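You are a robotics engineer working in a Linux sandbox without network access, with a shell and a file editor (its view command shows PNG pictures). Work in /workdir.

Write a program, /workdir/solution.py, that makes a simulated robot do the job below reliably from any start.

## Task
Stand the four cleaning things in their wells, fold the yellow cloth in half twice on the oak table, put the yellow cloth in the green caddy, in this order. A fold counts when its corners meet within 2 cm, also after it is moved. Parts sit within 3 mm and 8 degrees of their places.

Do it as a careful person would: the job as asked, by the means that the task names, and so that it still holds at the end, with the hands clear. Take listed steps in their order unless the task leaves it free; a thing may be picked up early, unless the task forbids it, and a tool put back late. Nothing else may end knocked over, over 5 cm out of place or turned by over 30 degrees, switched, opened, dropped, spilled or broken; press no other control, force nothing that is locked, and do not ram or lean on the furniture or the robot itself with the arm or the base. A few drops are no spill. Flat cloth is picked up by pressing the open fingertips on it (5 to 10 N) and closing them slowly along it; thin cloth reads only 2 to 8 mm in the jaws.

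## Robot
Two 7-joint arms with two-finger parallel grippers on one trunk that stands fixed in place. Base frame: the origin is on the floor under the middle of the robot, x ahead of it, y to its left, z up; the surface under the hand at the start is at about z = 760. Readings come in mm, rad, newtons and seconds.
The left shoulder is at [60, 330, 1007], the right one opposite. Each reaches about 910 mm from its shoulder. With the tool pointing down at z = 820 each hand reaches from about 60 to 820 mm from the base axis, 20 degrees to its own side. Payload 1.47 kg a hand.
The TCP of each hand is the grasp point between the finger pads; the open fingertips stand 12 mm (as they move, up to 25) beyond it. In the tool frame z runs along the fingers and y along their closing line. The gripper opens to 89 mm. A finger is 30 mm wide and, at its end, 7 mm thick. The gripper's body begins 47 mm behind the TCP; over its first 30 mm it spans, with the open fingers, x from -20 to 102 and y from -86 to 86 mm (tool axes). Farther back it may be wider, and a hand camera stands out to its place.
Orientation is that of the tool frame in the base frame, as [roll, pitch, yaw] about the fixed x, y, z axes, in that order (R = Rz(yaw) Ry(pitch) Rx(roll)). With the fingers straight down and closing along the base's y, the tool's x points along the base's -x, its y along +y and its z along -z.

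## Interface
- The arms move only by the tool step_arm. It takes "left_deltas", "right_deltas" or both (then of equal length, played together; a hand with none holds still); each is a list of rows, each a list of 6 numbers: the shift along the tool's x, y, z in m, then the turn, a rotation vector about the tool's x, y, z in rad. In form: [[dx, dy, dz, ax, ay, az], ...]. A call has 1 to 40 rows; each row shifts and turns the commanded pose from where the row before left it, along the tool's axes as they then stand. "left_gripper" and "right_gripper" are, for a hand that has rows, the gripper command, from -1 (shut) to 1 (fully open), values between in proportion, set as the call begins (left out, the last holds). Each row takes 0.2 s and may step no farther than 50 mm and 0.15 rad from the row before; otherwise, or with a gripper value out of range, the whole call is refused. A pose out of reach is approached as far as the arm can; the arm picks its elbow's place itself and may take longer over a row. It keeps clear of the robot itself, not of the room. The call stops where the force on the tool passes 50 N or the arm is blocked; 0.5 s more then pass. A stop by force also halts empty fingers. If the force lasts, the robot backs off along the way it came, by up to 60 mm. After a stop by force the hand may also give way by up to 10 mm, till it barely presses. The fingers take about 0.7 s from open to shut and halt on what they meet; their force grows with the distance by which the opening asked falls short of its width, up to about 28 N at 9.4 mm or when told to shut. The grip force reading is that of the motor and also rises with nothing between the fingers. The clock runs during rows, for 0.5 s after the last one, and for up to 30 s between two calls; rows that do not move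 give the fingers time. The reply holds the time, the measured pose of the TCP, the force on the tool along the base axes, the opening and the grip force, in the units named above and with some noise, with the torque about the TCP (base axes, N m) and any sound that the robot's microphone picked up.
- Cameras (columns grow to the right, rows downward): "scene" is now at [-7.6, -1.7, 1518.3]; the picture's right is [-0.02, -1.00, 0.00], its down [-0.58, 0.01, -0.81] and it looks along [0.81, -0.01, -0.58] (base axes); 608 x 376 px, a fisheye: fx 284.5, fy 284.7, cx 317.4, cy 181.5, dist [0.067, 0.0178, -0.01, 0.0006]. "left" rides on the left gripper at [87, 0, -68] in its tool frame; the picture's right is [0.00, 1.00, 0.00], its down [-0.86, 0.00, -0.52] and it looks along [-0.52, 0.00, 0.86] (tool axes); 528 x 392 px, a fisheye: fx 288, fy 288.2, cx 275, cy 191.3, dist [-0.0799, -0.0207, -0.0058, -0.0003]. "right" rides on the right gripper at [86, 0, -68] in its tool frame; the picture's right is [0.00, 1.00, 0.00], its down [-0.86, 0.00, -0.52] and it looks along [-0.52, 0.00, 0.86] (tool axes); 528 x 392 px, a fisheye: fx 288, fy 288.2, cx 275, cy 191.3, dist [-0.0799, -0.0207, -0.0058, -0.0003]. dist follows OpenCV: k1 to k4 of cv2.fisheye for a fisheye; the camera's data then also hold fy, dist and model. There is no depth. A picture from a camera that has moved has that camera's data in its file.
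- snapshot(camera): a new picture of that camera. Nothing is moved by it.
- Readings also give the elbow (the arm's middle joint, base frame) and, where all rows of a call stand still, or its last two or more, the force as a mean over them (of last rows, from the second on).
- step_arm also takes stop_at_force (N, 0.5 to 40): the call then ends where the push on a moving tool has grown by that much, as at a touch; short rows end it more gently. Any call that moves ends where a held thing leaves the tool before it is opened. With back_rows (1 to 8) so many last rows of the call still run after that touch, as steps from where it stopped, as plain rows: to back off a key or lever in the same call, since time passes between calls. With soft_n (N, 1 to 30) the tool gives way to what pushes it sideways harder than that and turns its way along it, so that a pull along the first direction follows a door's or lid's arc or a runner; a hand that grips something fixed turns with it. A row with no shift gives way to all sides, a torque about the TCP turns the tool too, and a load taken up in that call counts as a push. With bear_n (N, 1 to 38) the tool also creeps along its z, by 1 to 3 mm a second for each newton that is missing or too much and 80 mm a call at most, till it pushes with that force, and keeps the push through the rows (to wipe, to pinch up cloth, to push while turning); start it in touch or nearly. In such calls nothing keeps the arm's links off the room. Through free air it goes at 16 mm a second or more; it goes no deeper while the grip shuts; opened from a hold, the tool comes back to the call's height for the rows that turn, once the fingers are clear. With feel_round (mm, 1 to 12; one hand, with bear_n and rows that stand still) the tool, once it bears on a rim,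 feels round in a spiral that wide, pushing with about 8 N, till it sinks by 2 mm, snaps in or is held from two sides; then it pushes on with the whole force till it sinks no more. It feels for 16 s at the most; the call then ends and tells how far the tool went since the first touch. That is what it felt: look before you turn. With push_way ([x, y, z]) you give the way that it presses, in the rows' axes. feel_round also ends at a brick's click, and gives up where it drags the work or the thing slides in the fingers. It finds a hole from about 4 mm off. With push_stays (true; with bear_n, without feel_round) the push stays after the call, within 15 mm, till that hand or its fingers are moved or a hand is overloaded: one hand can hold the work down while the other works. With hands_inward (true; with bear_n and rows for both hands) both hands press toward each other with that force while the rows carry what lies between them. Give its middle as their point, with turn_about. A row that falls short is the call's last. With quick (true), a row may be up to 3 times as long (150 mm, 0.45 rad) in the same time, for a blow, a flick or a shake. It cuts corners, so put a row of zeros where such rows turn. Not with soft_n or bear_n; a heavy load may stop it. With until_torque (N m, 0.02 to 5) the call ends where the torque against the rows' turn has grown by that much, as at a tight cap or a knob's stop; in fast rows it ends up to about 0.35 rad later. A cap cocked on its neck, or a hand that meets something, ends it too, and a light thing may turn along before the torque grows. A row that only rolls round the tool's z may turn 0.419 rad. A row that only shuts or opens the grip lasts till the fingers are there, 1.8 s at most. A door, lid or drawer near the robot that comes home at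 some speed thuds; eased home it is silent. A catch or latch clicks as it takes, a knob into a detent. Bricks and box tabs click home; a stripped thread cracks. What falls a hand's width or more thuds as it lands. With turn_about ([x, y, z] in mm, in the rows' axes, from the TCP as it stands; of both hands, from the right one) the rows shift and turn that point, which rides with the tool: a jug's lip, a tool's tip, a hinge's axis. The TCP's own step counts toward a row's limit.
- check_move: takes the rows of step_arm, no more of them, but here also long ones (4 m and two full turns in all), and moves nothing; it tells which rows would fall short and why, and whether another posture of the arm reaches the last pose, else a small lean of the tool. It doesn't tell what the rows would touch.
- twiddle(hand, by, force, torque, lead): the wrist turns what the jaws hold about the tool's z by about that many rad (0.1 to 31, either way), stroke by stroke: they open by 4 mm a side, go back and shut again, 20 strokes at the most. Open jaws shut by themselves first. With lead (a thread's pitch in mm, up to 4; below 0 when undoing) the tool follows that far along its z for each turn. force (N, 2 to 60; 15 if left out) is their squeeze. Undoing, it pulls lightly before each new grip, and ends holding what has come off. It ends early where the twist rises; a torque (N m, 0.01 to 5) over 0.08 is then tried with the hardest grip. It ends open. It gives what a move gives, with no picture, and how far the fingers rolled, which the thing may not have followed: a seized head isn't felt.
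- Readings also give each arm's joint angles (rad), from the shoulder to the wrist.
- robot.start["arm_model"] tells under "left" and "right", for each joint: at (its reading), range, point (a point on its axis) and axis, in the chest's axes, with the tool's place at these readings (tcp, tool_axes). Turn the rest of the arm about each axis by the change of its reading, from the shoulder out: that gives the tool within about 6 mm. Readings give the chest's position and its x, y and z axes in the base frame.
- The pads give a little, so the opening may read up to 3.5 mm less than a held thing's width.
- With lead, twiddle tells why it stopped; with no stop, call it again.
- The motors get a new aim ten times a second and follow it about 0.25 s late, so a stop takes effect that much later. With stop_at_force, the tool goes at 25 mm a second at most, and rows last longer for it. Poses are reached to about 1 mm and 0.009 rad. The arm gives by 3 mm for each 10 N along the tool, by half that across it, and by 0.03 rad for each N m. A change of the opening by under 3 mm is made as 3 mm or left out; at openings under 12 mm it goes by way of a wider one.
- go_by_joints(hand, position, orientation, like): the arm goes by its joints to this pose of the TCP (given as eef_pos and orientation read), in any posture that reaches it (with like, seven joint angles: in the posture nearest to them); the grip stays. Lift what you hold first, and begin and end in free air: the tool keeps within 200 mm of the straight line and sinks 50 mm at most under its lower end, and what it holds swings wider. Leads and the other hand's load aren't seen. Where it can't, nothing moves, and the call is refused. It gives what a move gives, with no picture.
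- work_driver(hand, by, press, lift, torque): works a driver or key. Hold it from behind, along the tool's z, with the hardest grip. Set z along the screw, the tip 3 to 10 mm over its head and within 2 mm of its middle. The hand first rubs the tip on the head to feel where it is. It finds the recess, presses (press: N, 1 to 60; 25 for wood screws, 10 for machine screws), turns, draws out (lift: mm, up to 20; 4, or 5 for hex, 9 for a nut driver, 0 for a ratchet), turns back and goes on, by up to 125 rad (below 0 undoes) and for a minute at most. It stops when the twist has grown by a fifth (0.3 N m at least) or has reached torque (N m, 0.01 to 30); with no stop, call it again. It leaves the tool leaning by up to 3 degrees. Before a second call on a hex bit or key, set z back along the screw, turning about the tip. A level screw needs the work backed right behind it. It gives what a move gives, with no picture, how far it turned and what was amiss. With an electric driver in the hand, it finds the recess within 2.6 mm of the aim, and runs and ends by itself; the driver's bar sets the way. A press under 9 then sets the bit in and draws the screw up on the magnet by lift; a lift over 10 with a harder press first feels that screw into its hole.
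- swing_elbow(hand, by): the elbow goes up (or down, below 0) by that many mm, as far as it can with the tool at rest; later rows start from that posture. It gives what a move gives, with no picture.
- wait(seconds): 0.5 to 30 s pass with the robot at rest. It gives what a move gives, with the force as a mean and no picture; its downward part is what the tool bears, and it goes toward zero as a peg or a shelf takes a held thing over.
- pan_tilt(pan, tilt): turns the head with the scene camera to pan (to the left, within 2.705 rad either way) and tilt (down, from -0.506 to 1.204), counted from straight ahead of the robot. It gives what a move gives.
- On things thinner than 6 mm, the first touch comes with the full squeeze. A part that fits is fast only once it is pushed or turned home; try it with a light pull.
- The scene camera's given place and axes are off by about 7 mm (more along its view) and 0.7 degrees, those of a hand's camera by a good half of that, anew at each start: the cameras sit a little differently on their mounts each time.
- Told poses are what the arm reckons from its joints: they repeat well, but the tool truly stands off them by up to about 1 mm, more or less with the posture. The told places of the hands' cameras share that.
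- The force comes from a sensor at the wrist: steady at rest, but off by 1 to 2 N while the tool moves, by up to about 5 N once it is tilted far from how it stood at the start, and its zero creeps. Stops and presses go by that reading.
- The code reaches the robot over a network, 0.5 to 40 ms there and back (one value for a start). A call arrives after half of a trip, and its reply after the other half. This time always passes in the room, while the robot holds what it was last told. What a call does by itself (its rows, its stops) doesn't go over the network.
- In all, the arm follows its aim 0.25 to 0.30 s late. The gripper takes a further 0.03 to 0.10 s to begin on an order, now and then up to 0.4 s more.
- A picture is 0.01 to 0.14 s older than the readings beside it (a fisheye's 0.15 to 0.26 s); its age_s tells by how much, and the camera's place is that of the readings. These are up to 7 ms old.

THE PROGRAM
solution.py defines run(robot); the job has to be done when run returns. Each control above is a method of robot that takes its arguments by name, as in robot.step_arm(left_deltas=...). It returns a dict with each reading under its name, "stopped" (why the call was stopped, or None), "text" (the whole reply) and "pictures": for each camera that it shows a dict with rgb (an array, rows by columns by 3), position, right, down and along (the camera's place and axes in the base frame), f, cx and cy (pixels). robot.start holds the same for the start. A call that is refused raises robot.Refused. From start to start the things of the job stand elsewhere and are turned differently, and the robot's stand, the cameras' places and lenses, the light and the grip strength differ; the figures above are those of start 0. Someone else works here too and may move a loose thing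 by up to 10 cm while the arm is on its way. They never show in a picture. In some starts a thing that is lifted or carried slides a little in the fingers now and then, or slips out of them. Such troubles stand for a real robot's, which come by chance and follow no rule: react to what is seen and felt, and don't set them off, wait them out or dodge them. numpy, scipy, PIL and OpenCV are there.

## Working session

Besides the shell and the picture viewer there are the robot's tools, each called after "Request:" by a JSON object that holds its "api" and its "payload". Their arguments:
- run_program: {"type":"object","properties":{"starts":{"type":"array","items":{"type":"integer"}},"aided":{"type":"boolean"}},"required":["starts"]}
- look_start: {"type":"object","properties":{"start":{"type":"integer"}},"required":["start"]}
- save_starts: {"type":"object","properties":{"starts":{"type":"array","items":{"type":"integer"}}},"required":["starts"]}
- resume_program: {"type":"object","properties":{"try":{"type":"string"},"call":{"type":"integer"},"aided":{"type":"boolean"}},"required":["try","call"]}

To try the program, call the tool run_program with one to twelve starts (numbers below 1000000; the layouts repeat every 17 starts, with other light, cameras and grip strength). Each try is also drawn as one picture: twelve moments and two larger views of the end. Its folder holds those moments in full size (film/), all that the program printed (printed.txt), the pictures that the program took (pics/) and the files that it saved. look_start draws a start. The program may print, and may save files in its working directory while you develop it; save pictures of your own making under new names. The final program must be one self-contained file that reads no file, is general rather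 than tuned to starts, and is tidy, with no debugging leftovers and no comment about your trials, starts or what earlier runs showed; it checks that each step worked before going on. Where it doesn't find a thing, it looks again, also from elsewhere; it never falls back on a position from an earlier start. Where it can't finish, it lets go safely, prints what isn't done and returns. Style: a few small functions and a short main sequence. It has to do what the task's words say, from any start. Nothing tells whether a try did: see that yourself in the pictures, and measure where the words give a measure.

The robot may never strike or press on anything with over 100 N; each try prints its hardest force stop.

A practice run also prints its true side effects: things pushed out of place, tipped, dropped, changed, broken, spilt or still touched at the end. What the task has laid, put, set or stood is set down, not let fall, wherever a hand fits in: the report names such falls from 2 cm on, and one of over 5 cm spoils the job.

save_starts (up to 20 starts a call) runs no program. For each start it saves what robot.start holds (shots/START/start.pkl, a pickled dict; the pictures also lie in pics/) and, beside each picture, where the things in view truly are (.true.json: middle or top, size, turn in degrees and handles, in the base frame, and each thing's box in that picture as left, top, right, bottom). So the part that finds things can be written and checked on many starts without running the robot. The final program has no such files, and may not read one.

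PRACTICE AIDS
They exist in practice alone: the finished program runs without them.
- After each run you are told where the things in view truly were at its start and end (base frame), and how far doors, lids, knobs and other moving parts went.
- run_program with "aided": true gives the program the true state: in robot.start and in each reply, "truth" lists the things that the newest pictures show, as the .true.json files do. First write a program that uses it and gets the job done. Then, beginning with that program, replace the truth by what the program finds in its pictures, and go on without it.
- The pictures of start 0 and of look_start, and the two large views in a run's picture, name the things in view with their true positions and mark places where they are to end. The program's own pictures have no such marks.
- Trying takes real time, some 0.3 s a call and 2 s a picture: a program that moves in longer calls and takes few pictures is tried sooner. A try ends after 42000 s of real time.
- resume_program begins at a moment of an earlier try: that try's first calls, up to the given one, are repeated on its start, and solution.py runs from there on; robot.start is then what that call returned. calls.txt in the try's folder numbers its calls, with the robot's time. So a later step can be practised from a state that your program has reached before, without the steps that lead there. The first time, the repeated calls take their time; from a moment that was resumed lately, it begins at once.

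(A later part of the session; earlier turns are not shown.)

Request:
{"api": "run_program", "payload": {"starts": [175,176,177,178,179,180,181,182,183,184,185,186]}}

```text
start 175: the program ran to its end; ended at 435 s after 267 calls; force stops 0; side effects: none; picture: runs/084_start175/film.png
truly, at the start (base frame, mm): green caddy middle [532.0, 247.0, 773.0], turned -172.0 degrees; screen spray middle [577.0, 442.0, 818.0], turned 170.0 degrees; alcohol bottle middle [724.0, 472.0, 805.0], turned -3.0 degrees; swab tube middle [482.0, 467.0, 804.0], turned 84.0 degrees; lens brush middle [716.0, 394.0, 805.0], turned -84.0 degrees; yellow cloth middle [547.0, -99.0, 777.0], its own corners [[581.0, -36.0, 768.0], [516.0, -81.0, 761.0], [515.0, -222.0, 761.0], [649.0, -79.0, 762.0]], 25% lying open; green caddy top [503.0, 243.0, 764.0], turned -172.0 degrees; fan tester switch middle [705.0, 58.0, 788.0], turned to -9.0 degrees (shut -9.0, open 9.0); fan tester middle [741.0, 50.0, 776.0], turned -90.0 degrees; fan tester battery middle [782.0, 50.0, 771.0], turned -90.0 degrees; mains connector middle [715.0, 173.0, 767.0], turned 0.0 degrees
truly, at the end (base frame, mm): green caddy middle [533.0, 248.0, 773.0], turned -172.0 degrees; screen spray middle [635.0, 195.0, 822.0], turned 77.0 degrees; alcohol bottle middle [628.0, 251.0, 809.0], turned -92.0 degrees; swab tube middle [621.0, 298.0, 808.0], turned -116.0 degrees; lens brush middle [616.0, 338.0, 809.0], turned -36.0 degrees; yellow cloth middle [506.0, 245.0, 771.0], its own corners [[429.0, 301.0, 768.0], [434.0, 292.0, 773.0], [425.0, 303.0, 773.0], [429.0, 304.0, 770.0]], 24% lying open; green caddy top [504.0, 244.0, 764.0], turned -172.0 degrees; cover screw middle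 [565.0, -638.0, 799.0], turned -94.0 degrees; cover screw middle [605.0, -641.0, 799.0], turned -94.0 degrees; brick cover middle [580.0, -715.0, 797.0], turned -94.0 degrees; grey power brick middle [580.0, -715.0, 777.0], turned -94.0 degrees; cross screwdriver middle [455.0, -730.0, 775.0], turned -88.0 degrees; parts dish middle [715.0, -490.0, 770.0], turned -90.0 degrees; cover screw middle [555.0, -790.0, 799.0], turned -94.0 degrees; cover screw middle [594.0, -792.0, 799.0], turned -94.0 degrees; mains connector middle [715.0, 173.0, 767.0], turned 0.0 degrees
truly, parts that move: fan tester switch turns from -9 (shut) to 9 (open) degrees: -9 at the start, -9 to -9 on the way, -9 at the end; current dial turns from 0 (shut) to 240 (open) degrees: -0 at the start, -0 to -0 on the way, -0 at the end; load switch turns from -9 (shut) to 9 (open) degrees: -9 at the start, -9 to -9 on the way, -9 at the end; quiet fan rotor turns from 0 (shut) to 360 (open) degrees: 0 at the start, 0 to 0 on the way, 0 at the end
Done.

start 176: the program ran to its end; ended at 397 s after 243 calls; force stops 0; side effects: none; picture: runs/084_start176/film.png
truly, at the start (base frame, mm): green caddy middle [534.0, 80.0, 773.0], turned -98.0 degrees; screen spray middle [402.0, 386.0, 818.0], turned -33.0 degrees; alcohol bottle middle [500.0, 369.0, 805.0], turned 42.0 degrees; swab tube middle [550.0, 303.0, 804.0], turned 35.0 degrees; lens brush middle [695.0, 321.0, 805.0], turned -124.0 degrees; yellow cloth middle [468.0, -270.0, 774.0], its own corners [[473.0, -204.0, 768.0], [436.0, -271.0, 761.0], [483.0, -402.0, 761.0], [534.0, -187.0, 761.0]], 27% lying open; green caddy top [529.0, 51.0, 764.0], turned -98.0 degrees; fan tester switch middle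 [705.0, -42.0, 788.0], turned to -9.0 degrees (shut -9.0, open 9.0); fan tester middle [740.0, -50.0, 776.0], turned -90.0 degrees; mains connector middle [715.0, 73.0, 767.0], turned 0.0 degrees; fan tester battery middle [782.0, -50.0, 771.0], turned -90.0 degrees; current dial middle [827.0, 23.0, 825.0], turned to -0.0 degrees (shut 0.0, open 240.0)
truly, at the end (base frame, mm): green caddy middle [534.0, 80.0, 773.0], turned -98.0 degrees; screen spray middle [614.0, 163.0, 822.0], turned -50.0 degrees; alcohol bottle middle [558.0, 171.0, 809.0], turned 27.0 degrees; swab tube middle [511.0, 178.0, 808.0], turned 37.0 degrees; lens brush middle [470.0, 185.0, 809.0], turned -143.0 degrees; yellow cloth middle [538.0, 52.0, 772.0], its own corners [[463.0, -7.0, 765.0], [470.0, -4.0, 772.0], [463.0, -12.0, 769.0], [463.0, -10.0, 767.0]], 24% lying open; oak table top [920.0, -420.0, 760.0], turned -90.0 degrees; green caddy top [529.0, 51.0, 764.0], turned -98.0 degrees; cover screw middle [565.0, -738.0, 799.0], turned -94.0 degrees; cover screw middle [605.0, -741.0, 799.0], turned -94.0 degrees; parts dish middle [715.0, -590.0, 770.0], turned -90.0 degrees; mains connector middle [715.0, 73.0, 767.0], turned 0.0 degrees; brick cover middle [580.0, -815.0, 797.0], turned -94.0 degrees; fan tester switch middle [705.0, -42.0, 788.0], turned to -9.0 degrees (shut -9.0, open 9.0); grey power brick middle [580.0, -815.0, 777.0], turned -94.0 degrees; cross screwdriver middle [455.0, -830.0, 775.0], turned -88.0 degrees
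truly, parts that move: fan tester switch turns from -9 (shut) to 9 (open) degrees: -9 at the start, -9 to -9 on the way, -9 at the end; current dial turns from 0 (shut) to 240 (open) degrees: -0 at the start, -0 to -0 on the way, -0 at the end; load switch turns from -9 (shut) to 9 (open) degrees: -9 at the start, -9 to -9 on the way, -9 at the end; power block switch turns from -9 (shut) to 9 (open) degrees: -9 at the start, -9 to -9 on the way, -9 at the end; blower rotor turns from 0 (shut) to 360 (open) degrees: 0 at the start, 0 to 0 on the way, 0 at the end
Done.

start 177: the program ran to its end; ended at 428 s after 266 calls; force stops 0; side effects: none; picture: runs/084_start177/film.png
truly, at the start (base frame, mm): green caddy middle [597.0, 51.0, 773.0], turned -94.0 degrees; screen spray middle [697.0, 237.0, 818.0], turned 176.0 degrees; alcohol bottle middle [568.0, 318.0, 805.0], turned 33.0 degrees; swab tube middle [778.0, 268.0, 804.0], turned -141.0 degrees; lens brush middle [610.0, 215.0, 805.0], turned -107.0 degrees; yellow cloth middle [598.0, -306.0, 774.0], its own corners [[617.0, -236.0, 761.0], [557.0, -300.0, 761.0], [596.0, -440.0, 761.0], [692.0, -270.0, 761.0]], 25% lying open; green caddy top [595.0, 22.0, 764.0], turned -94.0 degrees; fan tester switch middle [755.0, -42.0, 788.0], turned to -9.0 degrees (shut -9.0, open 9.0); fan tester middle [790.0, -50.0, 776.0], turned -90.0 degrees
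truly, at the end (base frame, mm): green caddy middle [597.0, 51.0, 773.0], turned -94.0 degrees; screen spray middle [670.0, 141.0, 822.0], turned 176.0 degrees; alcohol bottle middle [614.0, 143.0, 809.0], turned 33.0 degrees; swab tube middle [566.0, 147.0, 808.0], turned -139.0 degrees; lens brush middle [525.0, 150.0, 809.0], turned -8.0 degrees; yellow cloth middle [598.0, 19.0, 773.0], its own corners [[531.0, -46.0, 765.0], [540.0, -45.0, 771.0], [527.0, -48.0, 770.0], [525.0, -39.0, 765.0]], 23% lying open; oak table top [970.0, -420.0, 760.0], turned -90.0 degrees; green caddy top [595.0, 22.0, 764.0], turned -94.0 degrees; cover screw middle [615.0, -738.0, 799.0], turned -94.0 degrees; cover screw middle [655.0, -741.0, 799.0], turned -94.0 degrees; mains connector middle [765.0, 74.0, 767.0], turned 0.0 degrees; fan tester switch middle [755.0, -42.0, 788.0], turned to -9.0 degrees (shut -9.0, open 9.0); parts dish middle [765.0, -590.0, 770.0], turned -90.0 degrees; brick cover middle [630.0, -815.0, 797.0], turned -94.0 degrees; fan tester middle [790.0, -50.0, 776.0], turned -90.0 degrees; load switch middle [879.0, 81.0, 818.0], turned to -9.0 degrees (shut -9.0, open 9.0)
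truly, parts that move: fan tester switch turns from -9 (shut) to 9 (open) degrees: -9 at the start, -9 to -9 on the way, -9 at the end; load switch turns from -9 (shut) to 9 (open) degrees: -9 at the start, -9 to -9 on the way, -9 at the end; current dial turns from 0 (shut) to 240 (open) degrees: -0 at the start, -0 to -0 on the way, -0 at the end; power block switch turns from -9 (shut) to 9 (open) degrees: -9 at the start, -9 to -9 on the way, -9 at the end; blower rotor turns from 0 (shut) to 360 (open) degrees: 0 at the start, 0 to 0 on the way, 0 at the end
Done.

start 178: the program ran to its end; ended at 475 s after 294 calls; force stops 0; side effects: none; picture: runs/084_start178/film.png
truly, at the start (base frame, mm): green caddy middle [640.0, 100.0, 773.0], turned -86.0 degrees; screen spray middle [625.0, 379.0, 818.0], turned 126.0 degrees; alcohol bottle middle [735.0, 457.0, 805.0], turned -103.0 degrees; swab tube middle [537.0, 500.0, 804.0], turned 22.0 degrees; lens brush middle [742.0, 324.0, 805.0], turned -67.0 degrees; yellow cloth middle [684.0, -161.0, 776.0], its own corners [[696.0, -92.0, 765.0], [648.0, -161.0, 761.0], [686.0, -289.0, 767.0], [781.0, -112.0, 761.0]], 25% lying open; green caddy top [642.0, 71.0, 764.0], turned -86.0 degrees
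truly, at the end (base frame, mm): green caddy middle [641.0, 100.0, 773.0], turned -86.0 degrees; screen spray middle [702.0, 198.0, 822.0], turned 127.0 degrees; alcohol bottle middle [646.0, 195.0, 809.0], turned -110.0 degrees; swab tube middle [599.0, 192.0, 808.0], turned 14.0 degrees; lens brush middle [558.0, 189.0, 809.0], turned -75.0 degrees; yellow cloth middle [639.0, 72.0, 774.0], its own corners [[580.0, 6.0, 768.0], [580.0, 5.0, 773.0], [571.0, 0.0, 773.0], [577.0, 8.0, 769.0]], 22% lying open; oak table top [1020.0, -320.0, 760.0], turned -90.0 degrees; green caddy top [643.0, 71.0, 764.0], turned -86.0 degrees; cover screw middle [665.0, -638.0, 799.0], turned -94.0 degrees; cover screw middle [705.0, -641.0, 799.0], turned -94.0 degrees; cross screwdriver middle [555.0, -730.0, 775.0], turned -88.0 degrees; brick cover middle [680.0, -715.0, 797.0], turned -94.0 degrees; fan tester switch middle [805.0, 58.0, 788.0], turned to -9.0 degrees (shut -9.0, open 9.0); mains connector middle [815.0, 173.0, 767.0], turned 0.0 degrees; grey power brick middle [680.0, -715.0, 777.0], turned -94.0 degrees; fan tester middle [841.0, 50.0, 776.0], turned -90.0 degrees
truly, parts that move: fan tester switch turns from -9 (shut) to 9 (open) degrees: -9 at the start, -9 to -9 on the way, -9 at the end; current dial turns from 0 (shut) to 240 (open) degrees: -0 at the start, -0 to -0 on the way, -0 at the end; load switch turns from -9 (shut) to 9 (open) degrees: -9 at the start, -9 to -9 on the way, -9 at the end; quiet fan rotor turns from 0 (shut) to 360 (open) degrees: 0 at the start, 0 to 0 on the way, 0 at the end
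Done.

start 179: the program ran to its end; ended at 536 s after 353 calls; force stops 0; side effects: none; picture: runs/084_start179/film.png
truly, at the start (base frame, mm): green caddy middle [589.0, 88.0, 773.0], turned -104.0 degrees; screen spray middle [508.0, 404.0, 818.0], turned 110.0 degrees; alcohol bottle middle [564.0, 286.0, 805.0], turned -66.0 degrees; swab tube middle [493.0, 274.0, 804.0], turned 23.0 degrees; lens brush middle [748.0, 409.0, 805.0], turned -86.0 degrees; yellow cloth middle [632.0, -227.0, 776.0], its own corners [[601.0, -157.0, 761.0], [595.0, -242.0, 761.0], [652.0, -354.0, 775.0], [689.0, -143.0, 761.0]], 26% lying open; green caddy top [582.0, 60.0, 764.0], turned -104.0 degrees; fan tester switch middle [755.0, 8.0, 788.0], turned to -9.0 degrees (shut -9.0, open 9.0)
truly, at the end (base frame, mm): green caddy middle [589.0, 88.0, 773.0], turned -104.0 degrees; screen spray middle [677.0, 163.0, 822.0], turned 86.0 degrees; alcohol bottle middle [622.0, 176.0, 809.0], turned -29.0 degrees; swab tube middle [577.0, 188.0, 808.0], turned 32.0 degrees; lens brush middle [537.0, 197.0, 809.0], turned -151.0 degrees; yellow cloth middle [584.0, 63.0, 773.0], its own corners [[508.0, 7.0, 765.0], [517.0, 7.0, 771.0], [505.0, 5.0, 768.0], [506.0, 6.0, 767.0]], 23% lying open; oak table top [970.0, -370.0, 760.0], turned -90.0 degrees; green caddy top [582.0, 60.0, 764.0], turned -104.0 degrees; cover screw middle [615.0, -688.0, 799.0], turned -94.0 degrees; cover screw middle [655.0, -691.0, 799.0], turned -94.0 degrees; brick cover middle [630.0, -765.0, 797.0], turned -94.0 degrees; mains connector middle [765.0, 123.0, 767.0], turned 0.0 degrees; cross screwdriver middle [505.0, -780.0, 775.0], turned -88.0 degrees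; fan tester switch middle [755.0, 8.0, 788.0], turned to -9.0 degrees (shut -9.0, open 9.0); grey power brick middle [630.0, -765.0, 777.0], turned -94.0 degrees; parts dish middle [765.0, -540.0, 770.0], turned -90.0 degrees
truly, parts that move: fan tester switch turns from -9 (shut) to 9 (open) degrees: -9 at the start, -9 to -9 on the way, -9 at the end; load switch turns from -9 (shut) to 9 (open) degrees: -9 at the start, -9 to -9 on the way, -9 at the end; current dial turns from 0 (shut) to 240 (open) degrees: -0 at the start, -0 to -0 on the way, -0 at the end; quiet fan rotor turns from 0 (shut) to 360 (open) degrees: 0 at the start, 0 to 0 on the way, 0 at the end
Done.

start 180: the program ran to its end; ended at 428 s after 271 calls; force stops 0; side effects: none; picture: runs/084_start180/film.png
truly, at the start (base frame, mm): green caddy middle [552.0, 147.0, 773.0], turned -91.0 degrees; screen spray middle [729.0, 434.0, 818.0], turned 142.0 degrees; alcohol bottle middle [712.0, 151.0, 805.0], turned 37.0 degrees; swab tube middle [567.0, 341.0, 804.0], turned -79.0 degrees; lens brush middle [691.0, 222.0, 805.0], turned -98.0 degrees; yellow cloth middle [577.0, -186.0, 776.0], its own corners [[580.0, -130.0, 769.0], [535.0, -189.0, 761.0], [580.0, -310.0, 761.0], [661.0, -107.0, 761.0]], 27% lying open; green caddy top [551.0, 118.0, 764.0], turned -91.0 degrees; fan tester switch middle [755.0, 8.0, 788.0], turned to -9.0 degrees (shut -9.0, open 9.0); fan tester middle [790.0, 0.0, 776.0], turned -90.0 degrees
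truly, at the end (base frame, mm): green caddy middle [553.0, 147.0, 773.0], turned -91.0 degrees; screen spray middle [622.0, 240.0, 822.0], turned 132.0 degrees; alcohol bottle middle [566.0, 241.0, 809.0], turned 52.0 degrees; swab tube middle [518.0, 242.0, 808.0], turned -82.0 degrees; lens brush middle [477.0, 243.0, 809.0], turned 176.0 degrees; yellow cloth middle [558.0, 115.0, 771.0], its own corners [[493.0, 45.0, 765.0], [502.0, 50.0, 773.0], [493.0, 41.0, 773.0], [495.0, 44.0, 770.0]], 24% lying open; oak table top [970.0, -370.0, 760.0], turned -90.0 degrees; green caddy top [553.0, 118.0, 764.0], turned -91.0 degrees; cover screw middle [615.0, -688.0, 799.0], turned -94.0 degrees; cover screw middle [655.0, -691.0, 799.0], turned -94.0 degrees; brick cover middle [630.0, -765.0, 797.0], turned -94.0 degrees; cross screwdriver middle [505.0, -780.0, 775.0], turned -88.0 degrees; grey power brick middle [630.0, -765.0, 777.0], turned -94.0 degrees; parts dish middle [765.0, -540.0, 770.0], turned -90.0 degrees; mains connector middle [765.0, 123.0, 767.0], turned 0.0 degrees; cover screw middle [605.0, -840.0, 799.0], turned -94.0 degrees
truly, parts that move: fan tester switch turns from -9 (shut) to 9 (open) degrees: -9 at the start, -9 to -9 on the way, -9 at the end; current dial turns from 0 (shut) to 240 (open) degrees: -0 at the start, -0 to -0 on the way, -0 at the end; load switch turns from -9 (shut) to 9 (open) degrees: -9 at the start, -9 to -9 on the way, -9 at the end
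Done.

start 181: the program ran to its end; ended at 598 s after 348 calls; force stops 0; side effects: none; picture: runs/084_start181/film.png
truly, at the start (base frame, mm): green caddy middle [575.0, 162.0, 773.0], turned 114.0 degrees; screen spray middle [506.0, 408.0, 818.0], turned -118.0 degrees; alcohol bottle middle [600.0, 359.0, 805.0], turned -151.0 degrees; swab tube middle [781.0, 446.0, 804.0], turned 82.0 degrees; lens brush middle [683.0, 392.0, 805.0], turned -90.0 degrees; yellow cloth middle [594.0, -161.0, 776.0], its own corners [[600.0, -95.0, 771.0], [562.0, -157.0, 761.0], [595.0, -280.0, 761.0], [678.0, -93.0, 761.0]], 25% lying open; green caddy top [563.0, 189.0, 764.0], turned 114.0 degrees
truly, at the end (base frame, mm): green caddy middle [575.0, 163.0, 773.0], turned 114.0 degrees; screen spray middle [554.0, 50.0, 822.0], turned -157.0 degrees; alcohol bottle middle [603.0, 72.0, 809.0], turned 50.0 degrees; swab tube middle [647.0, 92.0, 808.0], turned 94.0 degrees; lens brush middle [684.0, 110.0, 809.0], turned -76.0 degrees; yellow cloth middle [564.0, 190.0, 772.0], its own corners [[536.0, 99.0, 765.0], [538.0, 107.0, 774.0], [535.0, 96.0, 769.0], [532.0, 96.0, 767.0]], 25% lying open; green caddy top [563.0, 190.0, 764.0], turned 114.0 degrees; cover screw middle [615.0, -688.0, 799.0], turned -94.0 degrees; cover screw middle [655.0, -691.0, 799.0], turned -94.0 degrees; brick cover middle [630.0, -765.0, 797.0], turned -94.0 degrees; cross screwdriver middle [505.0, -780.0, 775.0], turned -88.0 degrees; grey power brick middle [630.0, -765.0, 777.0], turned -94.0 degrees; parts dish middle [765.0, -540.0, 770.0], turned -90.0 degrees; mains connector middle [765.0, 124.0, 767.0], turned 0.0 degrees; cover screw middle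 [605.0, -839.0, 799.0], turned -94.0 degrees; fan tester switch middle [755.0, 8.0, 788.0], turned to -9.0 degrees (shut -9.0, open 9.0)
truly, parts that move: fan tester switch turns from -9 (shut) to 9 (open) degrees: -9 at the start, -9 to -9 on the way, -9 at the end; current dial turns from 0 (shut) to 240 (open) degrees: -0 at the start, -0 to -0 on the way, -0 at the end; load switch turns from -9 (shut) to 9 (open) degrees: -9 at the start, -9 to -9 on the way, -9 at the end; power block switch turns from -9 (shut) to 9 (open) degrees: -9 at the start, -9 to -9 on the way, -9 at the end
Done.

start 182: the program ran to its end; ended at 450 s after 283 calls; force stops 0; side effects: none; picture: runs/084_start182/film.png
truly, at the start (base frame, mm): green caddy middle [568.0, -21.0, 773.0], turned -81.0 degrees; screen spray middle [751.0, 321.0, 818.0], turned 107.0 degrees; alcohol bottle middle [546.0, 352.0, 805.0], turned 34.0 degrees; swab tube middle [536.0, 206.0, 804.0], turned 127.0 degrees; lens brush middle [669.0, 215.0, 805.0], turned -100.0 degrees; yellow cloth middle [608.0, -329.0, 776.0], its own corners [[602.0, -260.0, 770.0], [571.0, -327.0, 761.0], [608.0, -451.0, 764.0], [700.0, -263.0, 761.0]], 27% lying open; green caddy top [573.0, -50.0, 764.0], turned -81.0 degrees
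truly, at the end (base frame, mm): green caddy middle [569.0, -22.0, 773.0], turned -81.0 degrees; screen spray middle [619.0, 82.0, 822.0], turned 118.0 degrees; alcohol bottle middle [564.0, 73.0, 809.0], turned 39.0 degrees; swab tube middle [516.0, 65.0, 808.0], turned 151.0 degrees; lens brush middle [476.0, 58.0, 809.0], turned -109.0 degrees; yellow cloth middle [576.0, -61.0, 776.0], its own corners [[514.0, -122.0, 765.0], [513.0, -120.0, 772.0], [502.0, -125.0, 771.0], [508.0, -118.0, 766.0]], 23% lying open; oak table top [970.0, -420.0, 760.0], turned -90.0 degrees; green caddy top [573.0, -50.0, 764.0], turned -81.0 degrees; cover screw middle [615.0, -738.0, 799.0], turned -94.0 degrees; cover screw middle [655.0, -741.0, 799.0], turned -94.0 degrees; fan tester switch middle [755.0, -42.0, 788.0], turned to -9.0 degrees (shut -9.0, open 9.0); mains connector middle [765.0, 73.0, 767.0], turned 0.0 degrees; parts dish middle [765.0, -590.0, 770.0], turned -90.0 degrees; fan tester middle [790.0, -50.0, 776.0], turned -90.0 degrees; brick cover middle [630.0, -815.0, 797.0], turned -94.0 degrees; cross screwdriver middle [505.0, -830.0, 775.0], turned -88.0 degrees
truly, parts that move: fan tester switch turns from -9 (shut) to 9 (open) degrees: -9 at the start, -9 to -9 on the way, -9 at the end; current dial turns from 0 (shut) to 240 (open) degrees: -0 at the start, -0 to -0 on the way, -0 at the end; load switch turns from -9 (shut) to 9 (open) degrees: -9 at the start, -9 to -9 on the way, -9 at the end; power block switch turns from -9 (shut) to 9 (open) degrees: -9 at the start, -9 to -9 on the way, -9 at the end; blower rotor turns from 0 (shut) to 360 (open) degrees: 0 at the start, 0 to 0 on the way, 0 at the end
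Done.

start 183: the program ran to its end; ended at 439 s after 281 calls; force stops 0; side effects: none; picture: runs/084_start183/film.png
truly, at the start (base frame, mm): green caddy middle [546.0, 8.0, 773.0], turned -89.0 degrees; screen spray middle [439.0, 278.0, 818.0], turned 171.0 degrees; alcohol bottle middle [774.0, 129.0, 805.0], turned 175.0 degrees; swab tube middle [584.0, 246.0, 804.0], turned 39.0 degrees; lens brush middle [687.0, 153.0, 805.0], turned -61.0 degrees; yellow cloth middle [590.0, -317.0, 776.0], its own corners [[612.0, -248.0, 761.0], [553.0, -302.0, 761.0], [550.0, -438.0, 761.0], [698.0, -287.0, 761.0]], 27% lying open; green caddy top [546.0, -21.0, 764.0], turned -89.0 degrees; fan tester switch middle [705.0, -92.0, 788.0], turned to -9.0 degrees (shut -9.0, open 9.0); fan tester middle [740.0, -100.0, 776.0], turned -90.0 degrees; mains connector middle [715.0, 23.0, 767.0], turned 0.0 degrees
truly, at the end (base frame, mm): green caddy middle [547.0, 8.0, 773.0], turned -89.0 degrees; screen spray middle [612.0, 103.0, 822.0], turned 172.0 degrees; alcohol bottle middle [556.0, 103.0, 809.0], turned -167.0 degrees; swab tube middle [509.0, 101.0, 808.0], turned 47.0 degrees; lens brush middle [468.0, 101.0, 809.0], turned -41.0 degrees; yellow cloth middle [556.0, -34.0, 775.0], its own corners [[488.0, -93.0, 765.0], [490.0, -85.0, 773.0], [481.0, -93.0, 768.0], [486.0, -92.0, 767.0]], 22% lying open; oak table top [920.0, -470.0, 760.0], turned -90.0 degrees; green caddy top [547.0, -21.0, 764.0], turned -89.0 degrees; mains connector middle [715.0, 23.0, 767.0], turned 0.0 degrees; parts dish middle [715.0, -640.0, 770.0], turned -90.0 degrees; cover screw middle [565.0, -788.0, 799.0], turned -94.0 degrees;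 cover screw middle [605.0, -791.0, 799.0], turned -94.0 degrees; fan tester switch middle [705.0, -92.0, 788.0], turned to -9.0 degrees (shut -9.0, open 9.0); fan tester middle [740.0, -100.0, 776.0], turned -90.0 degrees; load switch middle [829.0, 31.0, 818.0], turned to -9.0 degrees (shut -9.0, open 9.0); current dial middle [827.0, -27.0, 825.0], turned to -0.0 degrees (shut 0.0, open 240.0)
truly, parts that move: fan tester switch turns from -9 (shut) to 9 (open) degrees: -9 at the start, -9 to -9 on the way, -9 at the end; load switch turns from -9 (shut) to 9 (open) degrees: -9 at the start, -9 to -9 on the way, -9 at the end; current dial turns from 0 (shut) to 240 (open) degrees: -0 at the start, -0 to -0 on the way, -0 at the end; quiet fan rotor turns from 0 (shut) to 360 (open) degrees: 0 at the start, 0 to 0 on the way, 0 at the end
Done.

start 184: the program ran to its end; ended at 401 s after 258 calls; force stops 0; side effects: none; picture: runs/084_start184/film.png
truly, at the start (base frame, mm): green caddy middle [554.0, 6.0, 773.0], turned 180.0 degrees; screen spray middle [444.0, 238.0, 818.0], turned 29.0 degrees; alcohol bottle middle [561.0, 195.0, 805.0], turned -46.0 degrees; swab tube middle [701.0, 206.0, 804.0], turned 26.0 degrees; lens brush middle [645.0, 172.0, 805.0], turned -75.0 degrees; yellow cloth middle [550.0, -303.0, 774.0], its own corners [[583.0, -238.0, 767.0], [514.0, -280.0, 761.0], [488.0, -410.0, 761.0], [656.0, -278.0, 761.0]], 28% lying open; green caddy top [525.0, 6.0, 764.0], turned 180.0 degrees; fan tester switch middle [705.0, -142.0, 788.0], turned to -9.0 degrees (shut -9.0, open 9.0); fan tester middle [740.0, -150.0, 776.0], turned -90.0 degrees; mains connector middle [715.0, -27.0, 767.0],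 turned 0.0 degrees
truly, at the end (base frame, mm): green caddy middle [555.0, 5.0, 773.0], turned 179.0 degrees; screen spray middle [649.0, -63.0, 822.0], turned -43.0 degrees; alcohol bottle middle [650.0, -8.0, 809.0], turned -113.0 degrees; swab tube middle [650.0, 40.0, 808.0], turned -49.0 degrees; lens brush middle [650.0, 82.0, 809.0], turned 56.0 degrees; yellow cloth middle [522.0, 5.0, 772.0], its own corners [[459.0, 70.0, 765.0], [460.0, 71.0, 771.0], [459.0, 79.0, 768.0], [461.0, 75.0, 765.0]], 23% lying open; oak table top [920.0, -520.0, 760.0], turned -90.0 degrees; green caddy top [526.0, 5.0, 764.0], turned 179.0 degrees; mains connector middle [715.0, -27.0, 767.0], turned 0.0 degrees; parts dish middle [715.0, -690.0, 770.0], turned -90.0 degrees; fan tester switch middle [705.0, -142.0, 788.0], turned to -9.0 degrees (shut -9.0, open 9.0); cover screw middle [565.0, -838.0, 799.0], turned -94.0 degrees; load switch middle [829.0, -19.0, 818.0], turned to -9.0 degrees (shut -9.0, open 9.0); cover screw middle [605.0, -841.0, 799.0], turned -94.0 degrees; current dial middle [827.0, -77.0, 825.0], turned to -0.0 degrees (shut 0.0, open 240.0); fan tester middle [740.0, -150.0, 776.0], turned -90.0 degrees
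truly, parts that move: fan tester switch turns from -9 (shut) to 9 (open) degrees: -9 at the start, -9 to -9 on the way, -9 at the end; load switch turns from -9 (shut) to 9 (open) degrees: -9 at the start, -9 to -9 on the way, -9 at the end; current dial turns from 0 (shut) to 240 (open) degrees: -0 at the start, -0 to -0 on the way, -0 at the end; power block switch turns from -9 (shut) to 9 (open) degrees: -9 at the start, -9 to -9 on the way, -9 at the end; quiet fan rotor turns from 0 (shut) to 360 (open) degrees: 0 at the start, 0 to 0 on the way, 0 at the end
Done.

start 185: the program ran to its end; ended at 558 s after 344 calls; force stops 0; side effects: none; picture: runs/084_start185/film.png
truly, at the start (base frame, mm): green caddy middle [571.0, 46.0, 773.0], turned -87.0 degrees; screen spray middle [623.0, 341.0, 818.0], turned 77.0 degrees; alcohol bottle middle [567.0, 255.0, 805.0], turned 153.0 degrees; swab tube middle [761.0, 267.0, 804.0], turned -140.0 degrees; lens brush middle [802.0, 322.0, 805.0], turned -115.0 degrees; yellow cloth middle [579.0, -235.0, 776.0], its own corners [[555.0, -160.0, 761.0], [535.0, -248.0, 761.0], [624.0, -363.0, 761.0], [650.0, -136.0, 761.0]], 29% lying open; green caddy top [573.0, 17.0, 764.0], turned -87.0 degrees; mains connector middle [765.0, 73.0, 767.0], turned 0.0 degrees; mains lead middle [929.0, 292.0, 778.0]
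truly, at the end (base frame, mm): green caddy middle [574.0, 44.0, 773.0], turned -87.0 degrees; screen spray middle [637.0, 142.0, 822.0], turned 75.0 degrees; alcohol bottle middle [582.0, 138.0, 809.0], turned -133.0 degrees; swab tube middle [533.0, 136.0, 808.0], turned -139.0 degrees; lens brush middle [493.0, 135.0, 809.0], turned 168.0 degrees; yellow cloth middle [579.0, 14.0, 773.0], its own corners [[515.0, -54.0, 765.0], [519.0, -51.0, 771.0], [510.0, -57.0, 770.0], [514.0, -56.0, 767.0]], 24% lying open; oak table top [970.0, -420.0, 760.0], turned -90.0 degrees; green caddy top [576.0, 15.0, 764.0], turned -87.0 degrees; cover screw middle [615.0, -738.0, 799.0], turned -94.0 degrees; cover screw middle [655.0, -741.0, 799.0], turned -94.0 degrees; mains connector middle [765.0, 73.0, 767.0], turned 0.0 degrees; fan tester switch middle [755.0, -42.0, 788.0], turned to -9.0 degrees (shut -9.0, open 9.0); parts dish middle [765.0, -590.0, 770.0], turned -90.0 degrees; brick cover middle [630.0, -815.0, 797.0], turned -94.0 degrees; cross screwdriver middle [505.0, -830.0, 775.0], turned -88.0 degrees; fan tester middle [790.0, -50.0, 776.0], turned -90.0 degrees
truly, parts that move: fan tester switch turns from -9 (shut) to 9 (open) degrees: -9 at the start, -9 to -9 on the way, -9 at the end; current dial turns from 0 (shut) to 240 (open) degrees: -0 at the start, -0 to -0 on the way, -0 at the end; load switch turns from -9 (shut) to 9 (open) degrees: -9 at the start, -9 to -9 on the way, -9 at the end; power block switch turns from -9 (shut) to 9 (open) degrees: -9 at the start, -9 to -9 on the way, -9 at the end
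Done.

start 186: the program ran to its end; ended at 485 s after 297 calls; force stops 0; side effects: none; picture: runs/084_start186/film.png
truly, at the start (base frame, mm): green caddy middle [585.0, 153.0, 773.0], turned -90.0 degrees; screen spray middle [722.0, 419.0, 818.0], turned 24.0 degrees; alcohol bottle middle [572.0, 388.0, 805.0], turned 172.0 degrees; swab tube middle [737.0, 303.0, 804.0], turned 143.0 degrees; lens brush middle [657.0, 381.0, 805.0], turned -113.0 degrees; yellow cloth middle [564.0, -162.0, 775.0], its own corners [[593.0, -96.0, 765.0], [531.0, -148.0, 761.0], [517.0, -283.0, 761.0], [671.0, -125.0, 761.0]], 29% lying open; green caddy top [585.0, 124.0, 764.0], turned -90.0 degrees; fan tester switch middle [755.0, 8.0, 788.0], turned to -9.0 degrees (shut -9.0, open 9.0); fan tester middle [790.0, 0.0, 776.0], turned -90.0 degrees
truly, at the end (base frame, mm): green caddy middle [586.0, 153.0, 773.0], turned -90.0 degrees; screen spray middle [653.0, 247.0, 822.0], turned 16.0 degrees; alcohol bottle middle [597.0, 247.0, 809.0], turned 165.0 degrees; swab tube middle [549.0, 248.0, 808.0], turned 170.0 degrees; lens brush middle [508.0, 247.0, 809.0], turned 7.0 degrees; yellow cloth middle [582.0, 128.0, 774.0], its own corners [[526.0, 59.0, 766.0], [521.0, 60.0, 772.0], [511.0, 56.0, 770.0], [519.0, 63.0, 766.0]], 22% lying open; oak table top [970.0, -370.0, 760.0], turned -90.0 degrees; green caddy top [586.0, 124.0, 764.0], turned -90.0 degrees; cover screw middle [615.0, -688.0, 799.0], turned -94.0 degrees; cover screw middle [655.0, -691.0, 799.0], turned -94.0 degrees; brick cover middle [630.0, -765.0, 797.0], turned -94.0 degrees; cross screwdriver middle [505.0, -780.0, 775.0], turned -88.0 degrees; mains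 connector middle [765.0, 123.0, 767.0], turned 0.0 degrees; grey power brick middle [630.0, -765.0, 777.0], turned -94.0 degrees; parts dish middle [765.0, -540.0, 770.0], turned -90.0 degrees; fan tester switch middle [755.0, 8.0, 788.0], turned to -9.0 degrees (shut -9.0, open 9.0)
truly, parts that move: fan tester switch turns from -9 (shut) to 9 (open) degrees: -9 at the start, -9 to -9 on the way, -9 at the end; current dial turns from 0 (shut) to 240 (open) degrees: -0 at the start, -0 to -0 on the way, -0 at the end; load switch turns from -9 (shut) to 9 (open) degrees: -9 at the start, -9 to -9 on the way, -9 at the end; blower rotor turns from 0 (shut) to 360 (open) degrees: 0 at the start, 0 to 0 on the way, 0 at the end
Done.
```

```bash
cd /workdir; cmp solution.py old/solution_084.py && echo same; wc -l solution.py; ls runs | grep ^084; ls runs/084_start181
```

```text
same
1335 solution.py
084_start175
084_start176
084_start177
084_start178
084_start179
084_start180
084_start181
084_start182
084_start183
084_start184
084_start185
084_start186
calls.txt
film
film.png
pics
printed.txt
solution.py
```

```bash
cd /workdir; for d in runs/084_start*; do echo == $d; wc -l $d/calls.txt; cat $d/printed.txt | head -20; done
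```

```text
== runs/084_start175
267 runs/084_start175/calls.txt
Done.
== runs/084_start176
243 runs/084_start176/calls.txt
Done.
== runs/084_start177
266 runs/084_start177/calls.txt
Done.
== runs/084_start178
294 runs/084_start178/calls.txt
Done.
== runs/084_start179
353 runs/084_start179/calls.txt
Done.
== runs/084_start180
271 runs/084_start180/calls.txt
Done.
== runs/084_start181
348 runs/084_start181/calls.txt
Done.
== runs/084_start182
283 runs/084_start182/calls.txt
Done.
== runs/084_start183
281 runs/084_start183/calls.txt
Done.
== runs/084_start184
258 runs/084_start184/calls.txt
Done.
== runs/084_start185
344 runs/084_start185/calls.txt
Done.
== runs/084_start186
297 runs/084_start186/calls.txt
Done.
```

```bash
cd /workdir; head -c 1500 runs/084_start181/calls.txt; echo; ls runs/084_start181/pics | head -100 | tr '\n' ' '; echo; sed -n 1,140p solution.py
```

```text
1 1.0 s step_arm
2 4.1 s step_arm
3 5.2 s wait
4 5.2 s snapshot
5 6.2 s wait
6 6.3 s snapshot
7 9.0 s step_arm
8 10.1 s wait
9 10.1 s snapshot
10 11.2 s wait
11 11.2 s snapshot
12 14.6 s step_arm
13 15.6 s wait
14 15.7 s snapshot
15 16.7 s wait
16 16.8 s snapshot
17 19.9 s step_arm
18 21.0 s wait
19 21.0 s snapshot
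20 22.1 s wait
21 22.1 s snapshot
22 26.3 s step_arm
23 27.4 s go_by_joints
24 29.7 s step_arm
25 30.6 s go_by_joints
26 40.6 s step_arm
27 41.6 s wait
28 41.6 s snapshot
29 42.5 s step_arm
30 46.1 s step_arm
31 47.3 s step_arm
32 48.3 s wait
33 48.3 s snapshot
34 50.1 s step_arm
35 52.2 s step_arm
36 53.2 s wait
37 53.3 s snapshot
38 55.9 s step_arm
39 56.9 s wait
40 56.9 s snapshot
41 61.6 s step_arm
42 62.6 s step_arm
43 64.2 s step_arm
44 66.1 s step_arm
45 67.2 s wait
46 67.2 s snapshot
47 70.5 s step_arm
48 71.6 s wait
49 71.6 s snapshot
50 73.3 s step_arm
51 76.6 s step_arm
52 77.8 s step_arm
53 78.8 s wait
54 78.9 s snapshot
55 80.9 s step_arm
56 83.2 s step_arm
57 84.3 s step_arm
58 85.3 s wait
59 85.3 s snapshot
60 87.4 s step_arm
61 88.5 s wait
62 88.5 s snapshot
63 91.3 s step_arm
64 92.4 s wait
65 92.4 s snapshot
66 96.6 s step_arm
67 97.6 s wait
68 97.7 s snapshot
69 101.2 s step_arm
70 102.2 s wait
71 102.3 s snapshot
72 106.7 s step_arm
73 107.7 s wait
74 107.8 s snapshot
75 111.3 s step_arm
76 116.5 s step_arm
77 119.8 s step_arm
78 122.4 s step_arm
79 124.4 s step_arm
80 127.0 s step_arm
81 128.0 s wait
82 128.0 s snapshot
83 132.2 s step_arm
84 1
000_left.json 000_left.png 000_right.json 000_right.png 000_scene.json 000_scene.png 005_left.json 005_left.png 007_right.json 007_right.png 010_left.json 010_left.png 013_right.json 013_right.png 016_left.json 016_left.png 019_right.json 019_right.png 022_left.json 022_left.png 025_right.json 025_right.png 034_left.json 034_left.png 040_left.json 040_left.png 045_left.json 045_left.png 048_left.json 048_left.png 056_left.json 056_left.png 059_left.json 059_left.png 066_left.json 066_left.png 072_left.json 072_left.png 075_left.json 075_left.png 079_left.json 079_left.png 083_left.json 083_left.png 087_left.json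 087_left.png 091_left.json 091_left.png 101_left.json 101_left.png 105_left.json 105_left.png 108_left.json 108_left.png 112_left.json 112_left.png 128_left.json 128_left.png 132_left.json 132_left.png 135_left.json 135_left.png 139_left.json 139_left.png 142_left.json 142_left.png 145_left.json 145_left.png 149_left.json 149_left.png 167_left.json 167_left.png 170_left.json 170_left.png 173_left.json 173_left.png 177_left.json 177_left.png 182_left.json 182_left.png 186_left.json 186_left.png 190_left.json 190_left.png 196_left.json 196_left.png 200_left.json 200_left.png 205_left.json 205_left.png 209_left.json 209_left.png 213_left.json 213_left.png 219_left.json 219_left.png 222_left.json 222_left.png 228_left.json 228_left.png 
"""Stand the cleaning things in their wells, fold the cloth twice and lay it in the caddy.

Lengths are in mm and angles in rad, in the robot's base frame. A hand pose is the vector
(x, y, z, yaw, lean x, lean y); at yaw 0 the hand's camera is on the side toward the robot.
"""
import contextlib
import copy
import itertools
from collections import namedtuple

import cv2
import numpy as np
from numpy import pi
from numpy.linalg import norm
from scipy.optimize import least_squares
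from scipy.spatial.transform import Rotation

LEFT, RIGHT = BOTH = ('left', 'right')
SHOULDER = {LEFT: np.array([60., 330, 1007]), RIGHT: np.array([60., -330, 1007])}
CAMERA = np.array([87., 0, -68])     # in the tool's axes
TIP = 24.5                           # the shut fingertips, beyond the TCP
TABLE, TRAY, RIM = 760., 764., 786.  # heights of the table, the caddy's floor and its rim
WELL_ROW = -94.4                     # along the caddy, from its middle

# grip: height of the grip; well: place across the caddy; profile: (height, radius);
# marks: (height, colours seen there), the first one on the top.
Item = namedtuple('Item', 'name grip well profile marks')
ITEMS = (
    Item('lens brush', 53, -77.2, ((0, 8.8), (1, 9), (40, 8.8), (60, 7), (72, 9.8), (80, 10.5), (87, 8.3), (90, 4.5)),
         ((88, 'dark'), (76, 'dark'), (40, 'red'), (25, 'red'), (10, 'red'))),
    Item('swab tube', 62, -36.4, ((0, 11.8), (1, 12), (74, 12), (75, 12.5), (86, 12.5), (88, 11.5)),
         ((88, 'orange'), (82, 'orange'), (68, 'white'), (40, 'white orange'), (7, 'white'))),
    Item('alcohol bottle', 56, 11.6, ((0, 13.7), (3, 15), (60, 15), (70, 9.5), (89, 9.5), (90, 9.2)),
         ((90, 'white'), (83, 'white'), (55, 'teal brown'), (30, 'teal brown'), (6, 'brown'))),
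    Item('screen spray', 78, 66.4, ((0, 17.3), (2, 18), (84, 18), (92, 9.5), (114, 9.5), (116, 8.5)),
         ((116, 'blue'), (106, 'blue'), (76, 'white'), (40, 'white blue'), (7, 'white'))),
)


class Failed(Exception):
    """A step did not work."""


# ---------------------------------------------------------------- geometry

def unit(v):
    return np.asarray(v, float) / norm(v)


def angle(v):
    return np.arctan2(v[1], v[0])


def heading(a):
    return np.stack([np.cos(a), np.sin(a)], -1)


def turned(v, a):
    return np.asarray(v, float) @ np.array([heading(a), heading(a + pi / 2)])


def wrap(a, low=-pi, period=2 * pi):
    return (a - low) % period + low


def at_height(xy, z):
    xy = np.asarray(xy, float)
    return np.concatenate([xy, (0 * xy[..., 0] + z)[..., None]], -1)


def grid(centre, half, step=1.):
    """The points of a square, indexed by x and y."""
    s = np.arange(-half, half + step / 2, step)
    return np.stack(np.meshgrid(centre[0] + s, centre[1] + s, indexing='ij'), -1)


def peak(score):
    return np.unravel_index(score.argmax(), score.shape)


# ---------------------------------------------------------------- seeing

def colour_masks(rgb):
    """Sorts pixels by their channels' ratios and by their brightness against the table's."""
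    r, g, b = cv2.split(cv2.GaussianBlur(rgb, (0, 0), .8) + 2)
    wood = (g < .58 * r) & (b < .36 * g)
    light = np.maximum(r, b) / (np.median(r[wood]) if wood.any() else 90)
    g, b = g / r, b / g
    return dict(
        wood=wood, red=(g < np.where(b > .6, .45, .3)) & (b > .3), orange=(g > .35) & (g < .7) & (b > .2) & (light > .65),
        brown=(g < np.where(b < .6, 1.1, .62)) & (light < .64),
        white=(g > .57) & (g < 1.15) & (b > .62) & (b < 1.25) & (light > .5),
        dark=(g > .55) & (g < 1.2) & (b > .6) & (light < .62) & (light > .06),
        blue=(g > .9) & (b > 1.25), teal=(g > 1.05) & (b > .8) & (b < 1.3),
        green=(g > 1.2) & (b < .9), yellow=(g > .64) & (g < 1.1) & (b < np.where(light > .62, .55, .42)))


class View:
    """A picture of a hand's camera with that camera's place."""

    def __init__(self, picture, opening):
        self.rgb = picture['rgb'].astype(np.float32)
        self.place = np.array(picture['position'], float)
        u, _, v = np.linalg.svd(np.column_stack([picture[k] for k in ('right', 'down', 'along')]))
        self.axes = u @ v
        self.focal = np.array([picture['f'], picture['fy']])
        self.centre = np.array([picture['cx'], picture['cy']])
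        self.angles = np.linspace(0, 1.05, 500)
        self.radii = self.angles * np.polyval([*picture['dist'][::-1], 1], self.angles ** 2)
        rows, columns = np.indices(self.rgb.shape[:2])
        below, aside = rows - self.centre[1] - 28, abs(columns - self.centre[0])
        fingers = (aside < 16 + 1.3 * opening + .6 * below) & ((aside > 1.1 * opening - 8) | (below > 70))
        self.clear = np.uint8(~((below > 0) & fingers | (below > 105)))
        self.masks = colour_masks(self.rgb)
        smooth = cv2.GaussianBlur(self.rgb, (0, 0), .6) + 4
        self.tone = np.dstack([smooth / smooth.sum(2, keepdims=True), .2 * np.log(smooth.sum(2))])

    def hide(self, points):
        """Leaves out what lies behind these points."""
        cv2.fillConvexPoly(self.clear, cv2.convexHull(np.int32(self.pixels(points).clip(-2000, 2000))), 0)

    def corrected(self, mount):
        """The view with the camera shifted and turned on its mount."""
        view = copy.copy(self)
        view.place = self.place + self.axes @ mount[:3]
        view.axes = self.axes @ Rotation.from_rotvec(mount[3:] / 300).as_matrix()
        return view

    def pixels(self, points):
        v = (points - self.place) @ self.axes
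        r = np.hypot(v[..., 0], v[..., 1]) + 1e-9
        bent = np.interp(np.arctan2(r, v[..., 2]), self.angles, self.radii, right=9)
        return v[..., :2] * (bent / r)[..., None] * self.focal + self.centre

    def on_table(self, pixels):
        w = (pixels - self.centre) / self.focal
        r = norm(w, axis=-1, keepdims=True) + 1e-9
        a = np.interp(r, self.radii, self.angles)
        ray = np.concatenate([w * np.sin(a) / r, np.cos(a)], -1) @ self.axes.T
        return self.place[:2] + ray[..., :2] * (TABLE - self.place[2]) / ray[..., 2:]
```

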